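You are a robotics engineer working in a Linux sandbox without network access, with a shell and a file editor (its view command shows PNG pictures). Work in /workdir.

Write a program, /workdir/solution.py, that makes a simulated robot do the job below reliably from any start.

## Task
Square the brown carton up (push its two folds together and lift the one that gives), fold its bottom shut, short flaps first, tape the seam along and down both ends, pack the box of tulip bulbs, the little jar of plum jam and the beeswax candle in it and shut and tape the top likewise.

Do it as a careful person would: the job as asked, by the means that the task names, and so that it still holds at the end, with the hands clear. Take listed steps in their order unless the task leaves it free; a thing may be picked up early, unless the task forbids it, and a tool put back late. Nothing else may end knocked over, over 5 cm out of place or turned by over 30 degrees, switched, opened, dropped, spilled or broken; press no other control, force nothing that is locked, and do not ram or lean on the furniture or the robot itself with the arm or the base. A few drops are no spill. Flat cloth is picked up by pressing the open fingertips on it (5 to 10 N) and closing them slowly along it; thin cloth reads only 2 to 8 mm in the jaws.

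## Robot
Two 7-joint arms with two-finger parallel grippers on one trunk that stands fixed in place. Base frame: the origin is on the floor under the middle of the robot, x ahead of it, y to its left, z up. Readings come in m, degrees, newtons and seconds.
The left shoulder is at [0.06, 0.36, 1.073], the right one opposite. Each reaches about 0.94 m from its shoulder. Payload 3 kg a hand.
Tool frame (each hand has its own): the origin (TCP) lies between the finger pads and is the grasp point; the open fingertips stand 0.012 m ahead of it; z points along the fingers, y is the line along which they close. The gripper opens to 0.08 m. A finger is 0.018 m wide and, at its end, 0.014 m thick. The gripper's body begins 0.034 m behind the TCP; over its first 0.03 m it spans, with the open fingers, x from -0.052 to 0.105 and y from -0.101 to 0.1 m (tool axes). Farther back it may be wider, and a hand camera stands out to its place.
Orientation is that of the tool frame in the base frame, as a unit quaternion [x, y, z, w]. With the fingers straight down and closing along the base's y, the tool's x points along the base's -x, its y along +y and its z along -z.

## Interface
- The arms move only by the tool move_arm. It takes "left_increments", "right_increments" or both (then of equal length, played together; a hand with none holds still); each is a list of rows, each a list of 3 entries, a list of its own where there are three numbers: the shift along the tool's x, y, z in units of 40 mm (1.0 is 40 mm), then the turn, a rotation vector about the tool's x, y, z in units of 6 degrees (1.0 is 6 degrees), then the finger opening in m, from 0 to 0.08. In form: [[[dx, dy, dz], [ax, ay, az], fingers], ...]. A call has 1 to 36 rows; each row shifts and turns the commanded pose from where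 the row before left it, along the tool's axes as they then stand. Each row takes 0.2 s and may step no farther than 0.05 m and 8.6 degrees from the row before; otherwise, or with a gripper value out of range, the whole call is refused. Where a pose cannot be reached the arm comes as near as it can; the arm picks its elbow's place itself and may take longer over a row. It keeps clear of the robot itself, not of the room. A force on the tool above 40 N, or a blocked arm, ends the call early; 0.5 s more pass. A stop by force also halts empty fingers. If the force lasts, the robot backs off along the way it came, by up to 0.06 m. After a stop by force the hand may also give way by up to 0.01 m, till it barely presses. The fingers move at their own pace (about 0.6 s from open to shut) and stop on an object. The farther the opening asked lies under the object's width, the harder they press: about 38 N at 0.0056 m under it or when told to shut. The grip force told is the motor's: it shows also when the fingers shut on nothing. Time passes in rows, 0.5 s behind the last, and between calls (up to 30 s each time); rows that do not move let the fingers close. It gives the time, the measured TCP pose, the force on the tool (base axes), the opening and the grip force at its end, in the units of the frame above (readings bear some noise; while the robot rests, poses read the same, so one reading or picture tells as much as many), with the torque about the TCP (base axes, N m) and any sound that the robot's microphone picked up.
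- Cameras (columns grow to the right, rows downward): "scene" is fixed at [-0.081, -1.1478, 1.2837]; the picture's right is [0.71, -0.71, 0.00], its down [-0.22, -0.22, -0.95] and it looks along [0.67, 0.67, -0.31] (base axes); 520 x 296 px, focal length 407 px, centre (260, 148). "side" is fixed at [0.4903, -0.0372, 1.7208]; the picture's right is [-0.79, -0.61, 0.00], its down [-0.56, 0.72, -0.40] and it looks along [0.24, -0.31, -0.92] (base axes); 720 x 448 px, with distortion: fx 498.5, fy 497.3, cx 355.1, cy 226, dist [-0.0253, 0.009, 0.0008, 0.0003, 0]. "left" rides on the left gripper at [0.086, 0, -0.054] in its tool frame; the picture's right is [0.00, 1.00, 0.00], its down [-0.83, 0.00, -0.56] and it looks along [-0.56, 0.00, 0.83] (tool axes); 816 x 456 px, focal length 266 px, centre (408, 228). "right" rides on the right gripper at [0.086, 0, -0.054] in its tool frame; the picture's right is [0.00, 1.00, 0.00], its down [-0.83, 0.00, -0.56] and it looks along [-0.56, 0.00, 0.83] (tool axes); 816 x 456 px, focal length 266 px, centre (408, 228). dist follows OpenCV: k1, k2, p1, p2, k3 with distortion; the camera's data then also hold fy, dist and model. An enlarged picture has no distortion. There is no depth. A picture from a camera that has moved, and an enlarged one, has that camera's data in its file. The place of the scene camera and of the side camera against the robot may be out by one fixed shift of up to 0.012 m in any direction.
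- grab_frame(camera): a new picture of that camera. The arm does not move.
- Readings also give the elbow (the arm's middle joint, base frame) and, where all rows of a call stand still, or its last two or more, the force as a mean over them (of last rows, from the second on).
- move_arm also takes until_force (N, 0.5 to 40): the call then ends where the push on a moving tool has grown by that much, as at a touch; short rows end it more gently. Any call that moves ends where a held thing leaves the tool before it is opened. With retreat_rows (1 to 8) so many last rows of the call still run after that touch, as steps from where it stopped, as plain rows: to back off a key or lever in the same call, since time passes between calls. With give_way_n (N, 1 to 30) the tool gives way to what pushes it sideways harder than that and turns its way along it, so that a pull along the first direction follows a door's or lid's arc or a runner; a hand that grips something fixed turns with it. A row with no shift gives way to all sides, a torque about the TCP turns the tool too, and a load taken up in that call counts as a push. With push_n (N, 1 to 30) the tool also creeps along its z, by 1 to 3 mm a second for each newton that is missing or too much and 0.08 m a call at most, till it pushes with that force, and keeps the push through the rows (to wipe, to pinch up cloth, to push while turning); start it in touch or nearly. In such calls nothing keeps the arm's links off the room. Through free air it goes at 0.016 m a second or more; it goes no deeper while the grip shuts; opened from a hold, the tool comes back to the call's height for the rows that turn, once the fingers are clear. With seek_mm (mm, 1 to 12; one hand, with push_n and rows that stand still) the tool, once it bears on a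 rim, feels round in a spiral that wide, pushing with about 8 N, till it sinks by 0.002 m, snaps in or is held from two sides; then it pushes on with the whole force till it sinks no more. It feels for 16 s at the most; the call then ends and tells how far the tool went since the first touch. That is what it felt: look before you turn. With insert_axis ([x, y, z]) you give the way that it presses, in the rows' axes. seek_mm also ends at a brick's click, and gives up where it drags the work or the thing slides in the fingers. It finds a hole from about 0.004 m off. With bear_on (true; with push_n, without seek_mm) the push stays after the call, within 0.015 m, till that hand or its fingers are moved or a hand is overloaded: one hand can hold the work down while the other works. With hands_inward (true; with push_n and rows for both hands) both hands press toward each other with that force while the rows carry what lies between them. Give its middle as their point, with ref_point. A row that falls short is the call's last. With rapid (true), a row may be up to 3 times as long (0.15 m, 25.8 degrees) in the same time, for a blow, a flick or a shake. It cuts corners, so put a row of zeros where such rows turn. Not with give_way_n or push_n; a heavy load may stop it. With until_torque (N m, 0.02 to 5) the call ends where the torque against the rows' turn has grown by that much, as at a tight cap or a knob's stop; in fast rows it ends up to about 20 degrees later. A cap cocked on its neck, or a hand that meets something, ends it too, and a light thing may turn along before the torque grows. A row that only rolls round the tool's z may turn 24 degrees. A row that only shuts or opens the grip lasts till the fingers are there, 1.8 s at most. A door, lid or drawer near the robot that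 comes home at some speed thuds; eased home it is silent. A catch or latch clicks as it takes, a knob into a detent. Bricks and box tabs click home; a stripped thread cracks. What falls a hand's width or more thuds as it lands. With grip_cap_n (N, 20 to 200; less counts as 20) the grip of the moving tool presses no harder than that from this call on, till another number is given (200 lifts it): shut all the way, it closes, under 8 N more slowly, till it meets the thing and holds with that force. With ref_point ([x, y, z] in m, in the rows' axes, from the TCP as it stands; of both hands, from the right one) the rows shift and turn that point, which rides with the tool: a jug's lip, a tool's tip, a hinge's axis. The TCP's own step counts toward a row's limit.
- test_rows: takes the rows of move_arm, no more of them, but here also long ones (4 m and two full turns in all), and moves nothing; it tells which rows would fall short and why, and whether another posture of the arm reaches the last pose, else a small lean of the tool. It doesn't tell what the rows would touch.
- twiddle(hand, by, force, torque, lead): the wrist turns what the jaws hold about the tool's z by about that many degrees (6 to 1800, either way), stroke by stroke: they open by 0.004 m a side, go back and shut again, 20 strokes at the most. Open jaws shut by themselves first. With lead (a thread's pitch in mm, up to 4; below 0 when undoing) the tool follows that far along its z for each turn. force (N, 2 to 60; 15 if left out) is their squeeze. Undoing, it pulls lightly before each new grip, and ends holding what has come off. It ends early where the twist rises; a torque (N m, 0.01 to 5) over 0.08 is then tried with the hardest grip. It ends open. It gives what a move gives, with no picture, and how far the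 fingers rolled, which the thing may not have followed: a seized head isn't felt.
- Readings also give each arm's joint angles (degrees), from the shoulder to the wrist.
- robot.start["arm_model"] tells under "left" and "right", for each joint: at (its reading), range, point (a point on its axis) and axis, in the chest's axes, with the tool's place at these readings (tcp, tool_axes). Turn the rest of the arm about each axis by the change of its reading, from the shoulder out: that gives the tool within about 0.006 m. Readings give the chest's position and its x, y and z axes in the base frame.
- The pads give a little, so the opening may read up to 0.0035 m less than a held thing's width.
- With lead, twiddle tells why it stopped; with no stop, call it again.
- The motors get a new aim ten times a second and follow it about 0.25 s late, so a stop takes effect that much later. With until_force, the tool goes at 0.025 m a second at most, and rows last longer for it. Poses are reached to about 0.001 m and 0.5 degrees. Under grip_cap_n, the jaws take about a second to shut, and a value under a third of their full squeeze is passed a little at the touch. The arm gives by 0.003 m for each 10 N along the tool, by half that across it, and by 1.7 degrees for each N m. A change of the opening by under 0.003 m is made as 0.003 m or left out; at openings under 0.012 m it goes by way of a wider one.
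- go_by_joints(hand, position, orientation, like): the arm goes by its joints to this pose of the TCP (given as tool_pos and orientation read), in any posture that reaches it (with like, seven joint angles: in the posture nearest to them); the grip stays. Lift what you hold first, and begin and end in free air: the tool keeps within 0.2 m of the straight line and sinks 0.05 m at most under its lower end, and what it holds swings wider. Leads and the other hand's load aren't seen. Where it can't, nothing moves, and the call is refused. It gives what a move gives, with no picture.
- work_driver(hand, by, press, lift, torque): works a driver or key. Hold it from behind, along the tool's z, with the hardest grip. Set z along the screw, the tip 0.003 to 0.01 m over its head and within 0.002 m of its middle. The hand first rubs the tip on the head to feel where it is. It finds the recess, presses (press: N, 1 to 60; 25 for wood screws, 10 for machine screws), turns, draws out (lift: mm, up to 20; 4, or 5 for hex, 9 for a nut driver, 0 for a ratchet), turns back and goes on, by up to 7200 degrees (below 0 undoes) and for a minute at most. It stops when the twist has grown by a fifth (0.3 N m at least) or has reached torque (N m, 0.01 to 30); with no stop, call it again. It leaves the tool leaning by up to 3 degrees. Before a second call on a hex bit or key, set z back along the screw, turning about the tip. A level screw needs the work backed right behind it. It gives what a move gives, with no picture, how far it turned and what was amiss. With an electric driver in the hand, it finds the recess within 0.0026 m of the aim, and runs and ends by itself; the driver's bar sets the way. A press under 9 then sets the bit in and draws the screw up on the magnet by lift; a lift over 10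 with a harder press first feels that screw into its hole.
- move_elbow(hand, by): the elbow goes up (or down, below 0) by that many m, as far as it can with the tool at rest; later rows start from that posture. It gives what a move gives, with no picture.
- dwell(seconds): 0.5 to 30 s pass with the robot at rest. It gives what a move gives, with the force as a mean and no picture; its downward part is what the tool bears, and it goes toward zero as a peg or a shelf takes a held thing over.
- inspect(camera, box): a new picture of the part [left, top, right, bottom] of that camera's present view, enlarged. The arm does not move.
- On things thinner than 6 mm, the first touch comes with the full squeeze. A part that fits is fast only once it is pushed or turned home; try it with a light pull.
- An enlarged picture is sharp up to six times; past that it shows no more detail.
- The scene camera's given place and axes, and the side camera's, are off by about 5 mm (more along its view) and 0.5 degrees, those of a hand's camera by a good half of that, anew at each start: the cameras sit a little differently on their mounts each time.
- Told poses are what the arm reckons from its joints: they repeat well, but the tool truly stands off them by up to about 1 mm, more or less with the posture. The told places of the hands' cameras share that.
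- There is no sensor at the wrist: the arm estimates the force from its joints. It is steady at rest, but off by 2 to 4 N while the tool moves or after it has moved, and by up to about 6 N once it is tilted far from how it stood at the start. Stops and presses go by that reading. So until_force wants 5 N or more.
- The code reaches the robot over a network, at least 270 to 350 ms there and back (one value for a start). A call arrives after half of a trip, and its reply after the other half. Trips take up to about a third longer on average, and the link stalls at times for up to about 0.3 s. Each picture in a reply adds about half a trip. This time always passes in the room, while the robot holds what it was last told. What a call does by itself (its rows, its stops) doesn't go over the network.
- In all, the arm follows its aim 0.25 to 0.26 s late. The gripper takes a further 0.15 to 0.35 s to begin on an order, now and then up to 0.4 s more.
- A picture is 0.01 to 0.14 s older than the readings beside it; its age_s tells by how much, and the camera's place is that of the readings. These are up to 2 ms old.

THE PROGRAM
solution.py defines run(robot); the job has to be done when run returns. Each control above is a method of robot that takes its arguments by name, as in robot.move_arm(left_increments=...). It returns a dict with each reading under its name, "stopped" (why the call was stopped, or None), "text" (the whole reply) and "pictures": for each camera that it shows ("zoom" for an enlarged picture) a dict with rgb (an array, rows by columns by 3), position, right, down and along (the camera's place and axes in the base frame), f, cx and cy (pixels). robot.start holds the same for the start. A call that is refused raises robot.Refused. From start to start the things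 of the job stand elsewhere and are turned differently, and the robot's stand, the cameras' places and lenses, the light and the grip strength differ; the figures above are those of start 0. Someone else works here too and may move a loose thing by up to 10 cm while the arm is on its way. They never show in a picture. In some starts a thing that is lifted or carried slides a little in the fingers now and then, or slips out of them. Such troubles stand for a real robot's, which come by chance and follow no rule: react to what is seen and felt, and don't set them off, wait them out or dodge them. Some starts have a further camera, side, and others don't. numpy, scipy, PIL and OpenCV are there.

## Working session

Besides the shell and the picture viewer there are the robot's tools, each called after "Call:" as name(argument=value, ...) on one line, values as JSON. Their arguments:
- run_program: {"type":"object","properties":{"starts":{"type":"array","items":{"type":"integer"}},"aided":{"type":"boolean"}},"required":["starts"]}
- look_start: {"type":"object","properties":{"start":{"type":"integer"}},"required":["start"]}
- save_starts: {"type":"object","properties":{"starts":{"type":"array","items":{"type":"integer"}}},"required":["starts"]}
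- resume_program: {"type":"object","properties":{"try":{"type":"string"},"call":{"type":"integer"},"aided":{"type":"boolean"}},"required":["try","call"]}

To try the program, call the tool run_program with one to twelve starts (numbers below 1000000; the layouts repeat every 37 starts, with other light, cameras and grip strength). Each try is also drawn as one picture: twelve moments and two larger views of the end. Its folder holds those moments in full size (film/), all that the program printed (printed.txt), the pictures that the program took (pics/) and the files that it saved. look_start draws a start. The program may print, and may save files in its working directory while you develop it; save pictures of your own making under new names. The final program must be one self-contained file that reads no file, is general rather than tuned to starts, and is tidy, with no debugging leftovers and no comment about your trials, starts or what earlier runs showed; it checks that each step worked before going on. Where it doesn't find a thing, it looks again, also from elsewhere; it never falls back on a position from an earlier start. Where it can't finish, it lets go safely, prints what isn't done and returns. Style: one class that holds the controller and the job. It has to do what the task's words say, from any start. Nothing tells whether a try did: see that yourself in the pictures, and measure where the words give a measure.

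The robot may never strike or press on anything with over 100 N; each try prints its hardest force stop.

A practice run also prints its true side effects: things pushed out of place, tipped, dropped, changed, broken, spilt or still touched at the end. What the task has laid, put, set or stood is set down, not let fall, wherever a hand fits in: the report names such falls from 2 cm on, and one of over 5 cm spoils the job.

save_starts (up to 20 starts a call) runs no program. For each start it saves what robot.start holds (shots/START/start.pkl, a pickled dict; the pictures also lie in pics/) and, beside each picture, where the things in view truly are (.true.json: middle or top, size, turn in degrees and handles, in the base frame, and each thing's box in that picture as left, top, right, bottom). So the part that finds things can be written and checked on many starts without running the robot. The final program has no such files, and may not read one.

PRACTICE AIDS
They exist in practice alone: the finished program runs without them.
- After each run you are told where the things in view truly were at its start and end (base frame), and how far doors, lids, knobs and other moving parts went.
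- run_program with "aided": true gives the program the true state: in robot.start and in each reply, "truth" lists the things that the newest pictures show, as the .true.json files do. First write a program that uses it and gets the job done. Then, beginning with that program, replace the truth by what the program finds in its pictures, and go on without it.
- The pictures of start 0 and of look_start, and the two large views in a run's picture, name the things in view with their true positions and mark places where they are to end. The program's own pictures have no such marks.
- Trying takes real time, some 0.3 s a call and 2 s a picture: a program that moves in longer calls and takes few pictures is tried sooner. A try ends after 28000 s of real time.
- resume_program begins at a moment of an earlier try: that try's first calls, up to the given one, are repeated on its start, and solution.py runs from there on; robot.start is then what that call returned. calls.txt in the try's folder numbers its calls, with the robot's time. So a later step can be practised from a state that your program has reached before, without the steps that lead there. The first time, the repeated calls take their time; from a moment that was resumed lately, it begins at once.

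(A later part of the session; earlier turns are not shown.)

```bash
cd /workdir && sed -n 228,352p src/d_job.py; grep -v '   err' runs/120_start147/log.txt | sed 's/ >> .*//' | cut -c1-200 | sed -n '88,130p'; grep -E "^#(5[3-9]|6[0-6]) " runs/120_start147/log.txt | sed 's/.* >> //' | cut -c1-200
```

```text
        self.grip("right", 0.05)

    # ---------------------------------------------------------------- squaring up

    @property
    def a(self):
        return heading(self.yaw)

    @property
    def n(self):
        return heading(self.yaw + 90)

    def approach(self, ways):
        """Travels over the carton and looks, till it is where the hands expect it. ways() gives their poses."""
        for _ in range(4):
            left, right = ways()
            self.travel(left, right)
            if self.find_carton(list(by_hand(left, right))) < 0.02:
                return
        raise RuntimeError("the carton is not where it was seen")

    def lay_flat(self):
        """Slides the flat carton to its place under the fingertips: with one hand till both reach it."""
        def hands(part, height):
            away, twist = FLAT_PLACE - self.middle, np.clip(wrap(FLAT_YAW - self.yaw), -50, 50)
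            tip = self.middle + away * part + UP * (0.0095 + height)
            if not both:
                return None, by_tip(tip, leaning(heading(180), 8, heading(180)), OPEN)
            reach = 0.12 / max(1.0, 1.2 * abs(heading(-90 - twist / 2) @ self.n))
            out = heading(90 + twist * (part - 0.5))
            return [by_tip(tip + out * reach * side, frame(-UP, out * side), 0.03) for side in (1, -1)]

        for _ in range(6):
            distance = np.linalg.norm(FLAT_PLACE - self.middle)
            if distance < 0.02 and abs(wrap(FLAT_YAW - self.yaw)) < 4:
                return
            both = distance < 0.05
            self.approach(lambda: together(hands(0, 0.14), hands(1, 0)))
            self.hover(*hands(0, 0.01))
            self.move(*hands(0, -0.005), step=0.004, settle=1)
            self.move(*together(*[hands(part, -0.005) for part in np.linspace(0, 1, 6)[1:]]), step=0.01, spin=3, settle=1)
            self.move(*together(hands(1, 0.03), hands(1, 0.12)), slack=0.05)
            self.rise(0.24, ["right"])
            self.middle, self.yaw = FLAT_PLACE, self.yaw + both * np.clip(wrap(FLAT_YAW - self.yaw), -50, 50)
            self.find_carton(["right"])
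        raise RuntimeError("the flat carton would not slide to its place")

    def push_folds(self, extra):
        """Pushes the two folds together and lifts the one that gives; the left hand stays at its fold."""
        def finger(fold, out, lean, height):
            tilt = np.radians(lean)
            return by_tip(fold + out * 0.009 * np.cos(tilt) + UP * (0.009 * abs(np.sin(tilt)) + height), leaning(out, lean, out), 0.0)

        def hands(angle, squeeze, height=0.0):
            a, swing = self.a, np.radians(angle)
            near = self.middle - a * (LONG_WALL + SHORT_WALL) / 2
            far = near + a * LONG_WALL + SHORT_WALL * (a * np.cos(swing) + UP * np.sin(swing))
            return (finger(near + a * squeeze, -a, np.interp(angle, [35, 75], [4, 30]), height + 0.0007),
                    finger(far - a * squeeze, a, np.interp(angle, [20, 45], [8, -8]), height - np.interp(angle, [25, 55], [0, 0.004])))

        start = self.wall if self.wall > 8 else 2
        self.approach(lambda: together(hands(start, -0.018, 0.12), hands(85, 0)))
        self.hover(*hands(start, -0.018, 0.012))
        self.move(*together(hands(start, -0.018), hands(start, 0.006)), step=0.004, settle=1)
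        if start < 15:
            self.move(*together(*[hands(angle, squeeze + extra) for angle, squeeze in ((6, 0.009), (10, 0.012), (15, 0.012))]),
                      step=0.003, settle=1)
        self.move(*together(*[hands(angle, np.interp(angle, [20, 30, 45, 75, 85], [0.010, 0.005, 0.0025, 0.0025, 0]))
                              for angle in spaced(max(start, 20), 85, 5)]), step=0.01, spin=3, settle=1)
        self.move(right=[hands(angle, 0.002 - 0.0005 * (85 - angle))[1] for angle in spaced(80, 40)], step=0.015)
        self.wall = max(start, 34)

    def corner_pose(self, angle, press):
        """The right fingertips astride the raised fold of the opened carton; they open with it."""
        a, gap, swing = self.a, np.interp(angle, [30, 70], [0.013, 0.024]), np.radians(angle)
        rotation = leaning(a, 90 - np.interp(angle, [60, 90, 120, 170], [35, 48, 62, 85]), -self.n)
        fold = self.middle + a * (LONG_WALL - SHORT_WALL) / 2 + UP * 0.0035 + SHORT_WALL * (a * np.cos(swing) + UP * np.sin(swing))
        inward = -a * np.cos(swing / 2) - UP * np.sin(swing / 2)
        depth = gap / 2 / np.tan(swing / 2) - 0.0035 / np.sin(swing / 2)
        return by_tip(fold + inward * (depth + press), rotation, gap)

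    def bend_square(self):
        """Bends the walls well past square, so that they spring back to square."""
        self.rise(0.2, ["right"])
        self.travel(right=[shifted(self.corner_pose(60, -0.10), UP * 0.04)] + [self.corner_pose(x, 0) for x in (45, 90, 135)])
        self.find_carton(["right"], bent=True)
        if self.wall < 22:
            raise RuntimeError("the flat carton did not open")
        self.move(right=(*self.corner_pose(self.wall, -0.02)[:2], 0.026), step=0.025)
        self.move(right=(*self.corner_pose(self.wall, 0.0)[:2], 0.026), step=0.008)
        self.grip("right", self.corner_pose(self.wall, 0.0)[2])
        self.move(right=self.corner_pose(self.wall, 0.008), step=0.004)
        stages = spaced(self.wall, 75, 15)
        for first, last in zip(stages, stages[1:]):     # the fingers follow only a few large changes, not many small ones
            gap = self.corner_pose(last, 0.0)[2]
            self.move(right=[(*self.corner_pose(angle, np.interp(angle, [35, 45, 60, 75], [0.007, 0.004, 0.003, 0.006]))[:2], gap)
                             for angle in spaced(first, last, 5)[1:]], step=0.01, spin=3)    # deeper, the fold would wedge in them
        angles, backing = spaced(78, 108, 5), self.aim["left"]
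        self.move([shifted(backing, -self.a * 0.0013 * (angle - 76)) for angle in angles],
                  [shifted(self.corner_pose(angle, 0.006), -UP * 0.002) for angle in angles], step=0.01, spin=3)
        self.move(left=[shifted(self.aim["left"], UP * up - self.a * back) for up, back in ((0.01, 0.03), (0.25, 0.04))], slack=0.05)
        angle = 125
        self.move(right=[self.corner_pose(x, 0.006) for x in spaced(110, angle, 5)], step=0.01, spin=3, settle=2)
        while angle < 140 and np.linalg.norm(self.force("right")) < 15:
            angle += 4
            self.move(right=self.corner_pose(angle, 0.006), step=0.005, settle=2)
        self.move(right=[self.corner_pose(x, 0.003 - 0.0006 * max(0, 110 - x)) for x in spaced(angle, 70)], step=0.015, spin=3)
        self.move(right=shifted(self.corner_pose(75, -0.11), UP * 0.05))
        self.wall = 87
        self.find_carton(HANDS, bent=True)

    def square_up(self):
        for extra in (0.0, 0.003, 0.005):
            if self.wall < 15:
                self.lay_flat()
            self.push_folds(extra)
            self.bend_square()
            if abs(self.wall - 90) < 15:
                return
        raise RuntimeError("the carton does not stay square")

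    # ---------------------------------------------------------------- moving the carton

    @staticmethod
    def clamp_pose(point, inward, toward, tilt, gap):
FAILED (see printed) [-7.0, 23.6, 30.1, 100.3, 21.6, 50.5, -83.2] [-15.2, 19.8, 3.4, 103.2, 48.1, 76.1, -32.3]
#67 t-1 attempt>let_go
#68 t200 let_go>grip |R p(675 -353 1031) F(0 -0 1) g23.6
#69 t201 let_go>let_go |L p(680 85 1057) F(0 0 -1) g40.0 |R p(675 -372 1048) F(1 -0 0) g39.6
#70 t202 let_go>rise |L p(680 84 1070) F(0 -0 -1) g40.0 |R p(675 -372 1070) F(1 0 1) g39.6
#71 t206 travel>swing |L p(550 -31 1100) F(-0 -1 0) g79.9 |R p(549 -520 1100) F(1 1 -1) g79.6
#72 t-1 attempt>survey
#73 t-1 attempt>survey
SEE tape gun (757 -666) 359.5 tip0 e0.33 t0.47 ERR(1.3 1.4) -0.5 tilt0 z29 cpu16.5
SEE box of tulip bulbs (600 -601) 90.4 tip0 e0.49 t0.36 ERR(-0.0 0.9) 0.4 tilt0 z21 cpu2.4
SEE beeswax candle (800 -536) 0.0 tip0 e0.46 t0.26 ERR(-0.7 0.6) 0.0 tilt0 z27 cpu1.4
SEE jar of plum jam (688 -532) 0.0 tip0 e0.39 t0.39 ERR(-0.4 1.7) -0.0 tilt0 z34 cpu3.8
SEE carton True best0 q0.35 L5895 (674 -171) -89.8 w64 [] ERR(-2.4 1.3) 1.0 w0.8 [] cpu0.9
#74 t238 travel>swing |L p(452 301 1100) F(-0 -2 -1) g79.9
#75 t243 travel>swing |L p(673 30 905) F(-2 0 -0) g0.0 |R p(674 -288 1026) F(0 -1 0) g0.0
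#76 t-1 approach>find_carton
#77 t-1 approach>find_carton
SEE carton True best0 q0.32 L4465 (675 -172) -90.1 w63 [] ERR(-1.3 -0.0) 0.7 w0.7 [] cpu0.3
#78 t248 square_up>push_folds |L p(675 29 797) F(-2 -1 0) g0.0 |R p(675 -290 917) F(1 0 1) g0.0
#79 t251 square_up>push_folds |L p(675 5 787) F(-1 1 -1) g0.0 |R p(675 -265 904) F(1 -1 0) g0.0
#80 t254 square_up>push_folds |L p(675 12 787) F(0 1 1) g0.0 |R p(675 -222 919) F(1 -3 1) g0.0
#81 t257 square_up>push_folds |R p(674 -338 871) F(1 0 1) g0.0
#82 t258 bend_square>rise |R p(675 -338 971) F(1 1 -1) g0.0
#83 t262 travel>swing |R p(675 -359 986) F(-0 1 0) g21.1
#84 t-1 bend_square>find_carton
SEE carton True best0 q0.32 L2582 (675 -180) -90.8 w62 [] ERR(-1.2 4.1) -0.5 w-1.1 [] BAD cpu0.4
#85 t266 square_up>bend_square |R p(673 -293 908) F(1 -1 1) g25.9
#86 t267 square_up>bend_square |R p(674 -277 899) F(-0 -1 2) g25.9
#87 t269 bend_square>grip |R p(674 -277 898) F(-0 -2 3) g20.5
#88 t270 square_up>bend_square |R p(674 -272 897) F(-1 -6 8) g20.9
#89 t272 square_up>bend_square |R p(674 -244 909) F(-1 -5 6) g25.7
#90 t276 square_up>bend_square |L p(675 52 787) F(1 0 -0) g0.0 |R p(676 -164 916) F(0 2 18) g26.1
#91 t279 square_up>bend_square |L p(675 92 1035) F(-0 -0 -1) g0.0
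#92 t282 square_up>bend_square |R p(675 -130 894) F(1 -0 2) g24.1 STOP row 8 (right hand): the held thing left the tool; the commanded pose is now the
#93 t283 square_up>bend_square |R p(676 -130 893) F(-0 1 6) g24.5
#94 t285 square_up>bend_square |R p(676 -123 886) F(0 -0 3) g24.1
#95 t286 square_up>bend_square |R p(677 -118 883) F(-1 -2 8) g24.1
#96 t288 square_up>bend_square |R p(679 -113 884) F(-3 -6 18) g24.1
#97 t292 square_up>bend_square |R p(674 -275 918) F(1 -2 2) g23.9
#98 t294 square_up>bend_square |R p(673 -336 1026) F(1 0 -0) g23.9
#99 t-1 bend_square>find_carton
#100 t-1 bend_square>find_carton
SEE carton True best0 q0.36 L5149 (678 -183) -90.3 w90 [] ERR(-1.1 0.9) 0.5 w0.2 [] cpu0.6
(677 -125 772) y-90.0 t0 w33 b[0 -0 0 0]
(677 -125 772) y-90.0 t0 w33 b[0 -0 0 0]
(677 -125 772) y-90.0 t0 w33 b[0 -0 0 0]
(677 -120 772) y-90.0 t0 w32 b[0 -0 0 0]
(677 -121 773) y-90.0 t1 w44 b[0 -0 0 0]
(677 -122 773) y-90.0 t1 w58 b[0 -0 0 0]
(677 -124 772) y-90.0 t0 w76 b[0 -0 0 0]
(678 -104 772) y-91.0 t0 w98 b[0 -0 0 0]
(678 -104 772) y-91.0 t0 w98 b[0 -0 0 0]
(678 -105 772) y-91.0 t0 w116 b[0 -0 0 0]
(677 -102 772) y-91.0 t0 w63 b[0 -0 0 0]
(677 -102 772) y-91.0 t0 w63 b[0 -0 0 0]
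#65 t-1 bend_square>find_carton
#66 t-1 bend_square>find_carton
```

```bash
cd /workdir && sed -n 1,227p src/d_job.py
```

```text
    # ---------------------------------------------------------------- loose things

    def blocks(self, name):
        foot, yaw = self.things[name]
        parts = GUN_BLOCKS if name == GUN and not self.rolls[GUN] else [((0, 0, 0), self.shape(name))]
        return [(foot + turn(UP, yaw) @ middle, yaw, shape) for middle, shape in parts]

    def clearance(self, points, *skipped):
        """How far each point lies from the standing carton and from the loose things that are not skipped."""
        blocks = [block for name in self.things if name not in skipped for block in self.blocks(name)]
        blocks += [(self.middle, self.yaw, (HALF_A, HALF_N, 0, self.rim + 0.05))] if self.rim else []
        return np.min([np.ones(points.shape[:-1])] + [block_distance(points, *block) for block in blocks], axis=0)

    def grasp_pose(self, name, foot, yaw, pitch=0, depth=0.0, gap=OPEN):
        """The hand on a thing, its camera toward `yaw` and raised by `pitch` degrees."""
        if name == GUN:
            return foot + turn(UP, yaw) @ GUN_GRIP, leaning(-heading(yaw), GUN_PITCH, -heading(yaw)), min(gap, 0.06)
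        return by_tip(foot + UP * (self.shape(name)[3] - depth), leaning(-heading(yaw), pitch, heading(yaw)), gap)

    def ease(self, name, pose):
        """How hard the pose is for the right hand: strain of the arm and lack of room."""
        strain, joints = self.posture("right", shifted(pose, UP * 0.15), [pose], forearm=(0,))
        elbow, _, wrist = self.forward("right", self.solve("right", pose, joints, 20)[0])[3][3:6]
        room = min(self.clearance(pose[0] + hand_underside(pose[2]) @ pose[1].T, name).min(),
                   self.clearance(np.linspace(elbow, wrist, 9), name).min() - FOREARM)
        return strain + 150 * max(0.0, 0.012 - room) + 1000 * max(0.0, -room)

    def best_grasp(self, name, foot, yaw, pitches, depth):
        """How hard the easiest grasp of a thing is, with its twist against the thing and its pitch."""
        twists = [0] if name == GUN else [0, 180] if name == TULIPS or self.rolls[name] else range(0, 360, 30)
        return min((self.ease(name, self.grasp_pose(name, foot, yaw + twist, pitch, depth)) + 0.5 * (pitch != pitches[0]), twist, pitch)
                   for twist in twists for pitch in pitches)

    def reach_for(self, name, pose):
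        """Brings the right hand down to pose(foot, yaw) of a thing, looking on the way. Returns whether it got there."""
        def over(height):
            return shifted(pose(*self.things[name]), UP * height)

        high, low = (0.16, 0.05) if name == GUN else (0.12, 0.04)
        self.travel(right=[over(high), over(0)])
        if self.find_thing(name) < 0.02:
            self.hover(right=over(low))
            if self.still_there(name) and not self.move(right=over(0), step=0.005, until_force=7):
                return True
        self.rise(0.18, ["right"])
        return False

    def pick(self, name, pitches=(0,), depth=0.0):
        """Takes a thing with the right hand, at the first of the pitches if it can, and lifts it."""
        def pose(foot, yaw):
            return shifted(self.grasp_pose(name, foot, yaw + twist, pitch, depth), -heading(yaw) * 0.008 * (name == GUN))

        for _ in range(6):
            _, twist, pitch = self.best_grasp(name, *self.things[name], pitches, depth)
            if name == GUN and not self.gun_is_ready():
                break
            if self.reach_for(name, pose):
                if name == GUN:         # a finger is slid up to the roll, which then braces the grip
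                    self.grip("right", HANDLE + 0.003)
                    self.move(right=shifted(self.aim["right"], heading(self.things[GUN][1]) * 0.014), step=0.003, settle=1)
                self.grip("right", 0.0, grip_cap_n=200 if name == GUN else 20)
                if -0.007 < self.gap("right") - (HANDLE if name == GUN else 2 * self.shape(name)[1]) < 0.003:
                    self.held, self.grasp = name, (name, pitch, depth)
                    self.homes.setdefault(name, self.things[name])
                    self.move(right=shifted(self.aim["right"], UP * 0.085), step=0.02, slack=0.03)
                    return
                self.grip("right", 0.06 if name == GUN else OPEN)
                self.rise(0.18, ["right"])
        raise RuntimeError("could not take hold of the " + name)

    def set_down(self, pose):
        """Lowers what the right hand holds till it stands, and lets it go."""
        self.check_hold()
        self.hover(right=shifted(pose, UP * 0.03), step=0.025)
        self.move(right=shifted(pose, -UP * 0.003), step=0.004, until_force=6)
        self.check_hold()
        self.held = None
        self.grip("right", min(OPEN, self.gap("right") + 0.014))

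    def check_hold(self):
        if self.gap("right") < 0.01:
            raise RuntimeError("the fingers have lost their hold")

    def stand_down(self, name, foot, yaw, pitch=0, depth=0.0):
        """Carries the held thing to a place on the table."""
        pose = self.grasp_pose(name, foot, yaw, pitch, depth, 0.0)
        self.travel(right=[shifted(pose, UP * 0.085), pose], pace=0.7)
        self.set_down(pose)
        self.things[name] = foot, yaw
        self.rise(0.18, ["right"])
        self.find_thing(name)

    def hand_on(self, name):
        """Points of the hand as it will take the gun or pack a good."""
        foot, yaw = self.things[name]
        pitch, depth = PACKING[name][4:] if name in PACKING else (0, 0)
        position, rotation, gap = self.grasp_pose(name, foot, yaw + self.best_grasp(name, foot, yaw, [pitch], depth)[1], pitch, depth)
        return position + hand_underside(gap) @ rotation.T

    def free_spot(self, name, pitch, depth):
        """A place for a good outside the work area, off the flat carton's way there and off the hand's way to other things."""
        half_a, half_n, _, height = shape = self.shape(name)
        base = np.array([(x * half_a, y * half_n, 0) for x, y in itertools.product(np.linspace(-1, 1, 7), repeat=2)])
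        ring = base[np.abs(block_distance(base, np.zeros(3), 0, shape)) < 0.005]
        feet = np.array([(x, y, TABLE) for x in np.arange(0.54, 0.805, 0.01) for y in np.arange(-0.69, WORK_EDGE - height, 0.005)])
        hands = np.vstack([self.hand_on(other) for other in (GUN, TULIPS) if other in self.things and other != name])
        options = []
        for yaw in range(0, 360, 45):
            rims = feet[:, None] + ring @ turn(UP, yaw).T
            rooms = [self.clearance(rims, name), WORK_EDGE - height + 0.02 - rims[..., 1], rims[..., 0] - 0.52,
                     np.maximum(block_distance(rims, *self.things[GUN], self.shape(GUN)), 0.02),
                     block_distance(hands, feet[:, None], yaw, shape) + 0.012]
            rooms += [block_distance(rims, self.middle + (FLAT_PLACE - self.middle) * part, self.yaw, (0.17, 0.119, 0, 0.01))
                      for part in np.linspace(0, 1, 5) if self.rim is None]
            merit = np.interp(np.min([room.min(1) for room in rooms], axis=0), [-0.1, 0.015, 0.035], [-50, 1.5, 3.5]) - 4 * np.abs(feet[:, 0] - 0.68)
            for index in np.argsort(-merit)[:48:8]:
                poses = (self.grasp_pose(name, feet[index], yaw, pitch, depth, 2 * half_n + 0.014),
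                         self.grasp_pose(name, feet[index], yaw, *PACKING[name][4:]))
                options.append((sum(self.ease(name, pose) for pose in poses) - merit[index], feet[index], yaw))
        return min(options, key=lambda option: option[0])[1:]

    def put_aside(self, name):
        self.pick(name, (8, 28, -8), 0.02)
        self.stand_down(name, *self.free_spot(*self.grasp), *self.grasp[1:])

    def make_room(self):
        """Stands the goods aside that are where the carton is to be made up."""
        for name in (TULIPS, CANDLE, JAR):
            _, half_n, _, height = self.shape(name)
            if self.things[name][0][1] + half_n > WORK_EDGE - height:
                self.put_aside(name)

    # ---------------------------------------------------------------- a fallen gun

    def gun_is_ready(self):
        return not self.rolls[GUN] and self.ease(GUN, self.grasp_pose(GUN, *self.things[GUN])) < TOO_HARD

    def make_gun_ready(self):
        for _ in range(6):
            if self.gun_is_ready():
                return
            self.travel(left=self.rest_pose("left"))
            self.recover_gun()
            self.view_carton()

    def recover_gun(self):
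        """Lays the gun on its plate again, or drags it into the open where the hand cannot get at it."""
        self.go_over(GUN)
        self.find_thing(GUN)
        roll = self.rolls[GUN]
        grasps = [partial(self.on_end, twist) for twist in (0, 180)] if roll == 180 else [
            partial(self.astride_roll, *way) for way in ((0, -10), (0, -25), (180, 5), (180, -10), (180, 20))]
        hardness, grasp = min(((self.ease(GUN, grasp(*self.things[GUN])), grasp) for grasp in grasps), key=lambda option: option[0])
        if roll == 0 or hardness > TOO_HARD:
            self.drag_gun()
        elif self.feel_down(grasp(*self.things[GUN])):
            (self.flip_gun if roll == 180 else self.tip_gun)(grasp)
        self.survey()

    def feel_down(self, pose):
        """Brings the right hand down to a pose from which it hardly sees the gun. Returns whether nothing was in the way."""
        self.travel(right=[shifted(pose, UP * 0.12), pose])
        self.hover(right=shifted(pose, UP * 0.06))
        return not self.move(right=pose, step=0.005, until_force=7)

    def hub(self, foot, yaw):
        return thing_parts(GUN, self.rolls[GUN], np.r_[foot[:2], yaw])[2][0][0]

    def astride_roll(self, twist, lean, foot, yaw):
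        """The hand on the roll of the gun that stands on its edge, leaning toward its nose by `lean` from square."""
        rotation = leaning(heading(yaw), lean + self.prop - GUN_RESTS[self.rolls[GUN]][0], heading(yaw + twist))
        return by_tip(self.hub(foot, yaw) - rotation[:, 2] * 0.026, rotation, OPEN)

    @staticmethod
    def on_end(twist, foot, yaw):
        return foot + turn(UP, yaw) @ GUN_END, frame(-UP, heading(yaw + twist)), 0.05

    def drag_gun(self):
        """Presses the fingertips on the gun's roll and draws it to the free spot beside the carton."""
        def over_roll(toward, lean, camera, foot, yaw):
            height = (0.0536 if self.rolls[GUN] % 180 else 0.028) + 0.009 * np.sin(np.radians(lean)) + 0.008
            return by_tip(self.hub(foot, yaw) + UP * height, leaning(heading(toward), lean, heading(toward + camera)), 0.015)

        def way(toward, lean, camera):
            foot, yaw = self.things[GUN]
            twist, away = np.clip(wrap(-yaw, 180), -70, 70), TURN_PLACE + (0.03, -0.01, 0) - foot
            reach = min(1.0, 0.1 / np.linalg.norm(away)) if foot[1] < WORK_EDGE - 0.05 else 1.0
            return [over_roll(toward + twist * part, lean * (1 - part), camera, foot + away * part, yaw + twist * part)
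                    for part in np.linspace(0, reach, 7)]

        choice = min(itertools.product((180, 225, 135), (15, 35), (0, 180)), key=lambda choice: sum(self.ease(GUN, pose) for pose in way(*choice)[::3]))
        poses = way(*choice)
        if self.feel_down(poses[0]):
            self.move(right=shifted(poses[0], -UP * 0.02), step=0.003, until_force=7)
            sunk = self.aim["right"][0] - poses[0][0] - UP * 0.005
            self.move(right=[shifted(pose, sunk) for pose in poses], step=0.01, spin=4)

    def tip_gun(self, grasp):
        """Carries the gun that stands on its edge to the free spot and leans it over, so that it settles on its plate."""
        def leant(yaw):
            way = heading(yaw + self.rolls[GUN])
            edge, tilt = TURN_PLACE + heading(-90) * 0.015 - way * 0.06, turn(np.cross(UP, way), 36)
            position, rotation, _ = grasp(edge - way * 0.025, yaw)
            return edge + tilt @ (position - edge), tilt @ rotation, 0.0

        self.prop = min(self.prop, GUN_RESTS[self.rolls[GUN]][0])       # a raised handle is brought down level
        yaw = min((0, 180), key=lambda yaw: self.ease(GUN, leant(yaw)) + abs(wrap(yaw - self.things[GUN][1])) / 90)
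        self.grip("right", 0.0, grip_cap_n=40)
        self.move(right=shifted(self.aim["right"], UP * 0.1), step=0.02, slack=0.05)
        self.travel(right=[shifted(leant(yaw), UP * 0.11), leant(yaw)], pace=0.6)
        self.set_down(leant(yaw))
        position, rotation, _ = self.aim["right"]
        self.move(right=(position - rotation[:, 2] * 0.05, rotation, OPEN), step=0.005)

    def flip_gun(self, grasp):
        """Lifts the gun that lies face down by its handle's end till it hangs, and lays it down the other way round."""
        def laying(angle):
            tilt = np.radians(angle)
            point = TURN_PLACE + GUN_END * (1, -1, 1.2) + GUN_LENGTH * np.array([1.15 * (1 - np.sin(tilt)), 0, np.cos(tilt)])
            return point, leaning(heading(180), np.interp(angle, [50, 85], [30, 0]), -heading(grasp.args[0])), 0.0

        self.grip("right", 0.0, grip_cap_n=20)
        self.move(right=shifted(self.aim["right"], UP * (GUN_LENGTH + 0.04)), step=0.015, slack=0.05)
        if self.gap("right") > 0.01:
            self.travel(right=[shifted(laying(10), UP * 0.04), laying(90)], pace=0.5)
            self.move(right=[laying(angle) for angle in spaced(10, 90)], step=0.012, spin=4)
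```

```bash
cd /workdir && cat build.py && ls runs | tail -30 && ls runs/110_start138 && grep -n "^===" runs/110_start138/log.txt | tail -5; grep -v '   err' runs/110_start138/log.txt | sed 's/ >> .*//' | cut -c1-160 | grep -n -B3 -A12 "^#418 "
```

```text
import sys,glob,argparse
p=argparse.ArgumentParser(); p.add_argument('--resume'); p.add_argument('--stage',type=int); p.add_argument('--last',type=int,default=99); p.add_argument('--first',type=int); p.add_argument('--final',action='store_true')
a=p.parse_args()
src=''.join(open(f).read() for f in sorted(glob.glob('src/[a-y]_*.py')) if not (a.final and 'y_' in f))
if not a.final:
    saved=''
    if a.resume:
        d=glob.glob('runs/%s*'%a.resume)[0]; n,saved=open('%s/stage%d.txt'%(d,a.stage)).read().split(); print('resume',d.split('/')[1],'call',n)
    src+='\nSAVED=%r\nLAST=%d\nFIRST=%r\n'%(saved,a.last,a.first)+open('src/z_dev.py').read()
else:
    src=''.join(l for l in src.splitlines(True) if 'self.fits = ' not in l).replace('(roll, *values), edges, tint))','(roll, *values)))')+'\n\ndef run(robot):\n    CartonPacker(robot).work()\n'
open('solution.py','w').write(src); compile(src,'solution.py','exec')
110_start136
110_start137
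110_start138
110_start139
110_start140
110_start141
110_start142
110_start143
110_start144
110_start145
110_start146
110_start147
112_start138
113_start125
113_start128
113_start129
113_start138
113_start144
113_start147
115_start147
116_start147
117_start147
118_start147
119_start147
120_start100
120_start112
120_start121
120_start125
120_start135
120_start147
calls.txt
film
film.png
pics
printed.txt
solution.py
stage17.txtgrep: runs/110_start138/log.txt: No such file or directory
grep: runs/110_start138/log.txt: No such file or directory
```

```bash
cd /workdir && python3 build.py --resume 110_start138 --stage 17 && cat runs/110_start138/printed.txt | head; cat runs/110_start138/calls.txt | sed -n '410,422p' | cut -c1-150
```

```text
resume 110_start138 call 418
Trying to tape the top: stopped in row 12 (right hand): the held thing left the tool; the commanded pose is now the measured one
Trying to put the tape gun back: the tape gun is not where it was seen
Trying to put the tape gun back: the tape gun is not where it was seen
Trying to put the tape gun back: the tape gun is not where it was seen
Trying to put the tape gun back: the tape gun is not where it was seen
Trying to put the tape gun back: the tape gun is not where it was seen
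Trying to put the tape gun back: the tape gun is not where it was seen
Not done: put the tape gun back
410 1096.6 s move_arm
411 1097.2 s grab_frame
412 1097.8 s grab_frame
413 1103.3 s move_arm
414 1107.9 s move_arm
415 1108.3 s grab_frame
416 1115.0 s move_arm
417 1115.4 s grab_frame
418 1117.2 s move_arm
419 1122.2 s move_arm
420 1122.7 s grab_frame
421 1128.8 s move_arm
422 1129.1 s grab_frame
```

Call:
resume_program(try="110_start138", call=418, aided=true)

```text
start 138: the program ran to its end; ended at 1303 s after 46 calls; force stops 0; side effects: none; picture: runs/121_start138/film.png
truly, at the start (base frame, m): brown carton middle [0.707, -0.248, 0.772], turned -74.0 degrees; box of tulip bulbs middle [0.606, -0.055, 0.791], turned 58.0 degrees; brown carton inside top [0.667, -0.26, 0.843], turned -74.0 degrees; little jar of plum jam middle [0.68, -0.533, 0.804], turned -74.0 degrees; beeswax candle middle [0.702, -0.03, 0.797], turned -68.0 degrees; brown carton back bottom flap middle [0.666, -0.406, 0.781], turned to 0.0 degrees (shut 90.0, open 0.0); brown carton right bottom flap middle [0.678, -0.433, 0.774], turned to -0.0 degrees (shut 90.0, open 0.0); brown carton front bottom flap middle [0.627, -0.271, 0.772], turned to 0.0 degrees (shut 90.0, open 0.0); brown carton back wall middle [0.746, -0.382, 0.781], turned to 178.0 degrees (shut 90.0, open 0.0); brown carton left bottom flap middle [0.622, -0.241, 0.778], turned to 0.0 degrees (shut 90.0, open 0.0); brown carton right wall middle [0.755, -0.411, 0.774], turned to 2.0 degrees (shut 90.0, open 0.0); arm rest board middle [0.635, -0.475, 0.66], turned 180.0 degrees
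truly, at the end (base frame, m): brown carton middle [0.616, -0.205, 0.82], turned 162.0 degrees; box of tulip bulbs middle [0.682, -0.145, 0.798], turned 101.0 degrees; brown carton inside top [0.638, -0.136, 0.778], turned 162.0 degrees; little jar of plum jam middle [0.59, -0.09, 0.811], turned 94.0 degrees; beeswax candle middle [0.587, -0.151, 0.804], turned -62.0 degrees; brown carton front top flap middle [0.627, -0.171, 0.868], turned to 90.2 degrees (shut 90.0, open 0.0); brown carton left top flap middle [0.698, -0.157, 0.864], turned to 89.9 degrees (shut 90.0, open 0.0); brown carton right top flap middle [0.573, -0.114, 0.864], turned to 89.9 degrees (shut 90.0, open 0.0)
truly, parts that move: brown carton back bottom flap turns from 90 (shut) to 0 (open) degrees: 0 at the start, -3.4 to 90.3 on the way, 90 at the end; brown carton right bottom flap turns from 90 (shut) to 0 (open) degrees: -0 at the start, -0 to 133.6 on the way, 89.7 at the end; brown carton front bottom flap turns from 90 (shut) to 0 (open) degrees: 0 at the start, -0.1 to 90.5 on the way, 90 at the end; brown carton back wall turns from 90 (shut) to 0 (open) degrees: 178 at the start, 45 to 178 on the way, 92.2 at the end; brown carton left bottom flap turns from 90 (shut) to 0 (open) degrees: 0 at the start, 0 to 130.5 on the way, 89.7 at the end; brown carton right wall turns from 90 (shut) to 0 (open) degrees: 2 at the start, 2 to 135 on the way, 87.8 at the end; brown carton left wall turns from 90 (shut) to 0 (open) degrees: 2 at the start, 2 to 135 on the way, 87.8 at the end; brown carton left top flap turns from 90 (shut) to 0 (open) degrees: 0 at the start, -107.7 to 101.9 on the way, 89.9 at the end
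```

```bash
cd /workdir && ls src && python3 build.py --final && cp solution.py tmp/final_5.py && rm -rf tmp/src_122 && cp -r src tmp/src_122 && wc solution.py && grep -n "fits\|edges, tint\|truth\|open(" solution.py; python3 -m pyflakes solution.py 2>/dev/null | head
```

```text
a_head.py
a_sight.py
a_start.py
b_motion.py
c_vision.py
d_job.py
z_dev.py
 1678 11481 95235 solution.py
299:    """The few places round that of `values` where the figure fits best."""
682:        fits = []
684:            if prop and fits and max(fits)[1][0] % 180 == 0:
709:                    fits.append((edges + 0.3 * tint - 0.05 * (roll != self.rolls[name]), (roll, *values)))
710:        return max(fits)[1] if fits else None
764:        fits = [refined(guess) for guess in guesses]
765:        found, length = np.transpose([rating(views, self.carton_figure, values) for values in fits])
766:        best = np.argmax(found - CHANCE * length + 0.02 * length[0] * (np.arange(len(fits)) == 0))
767:        values = fits[best]
```

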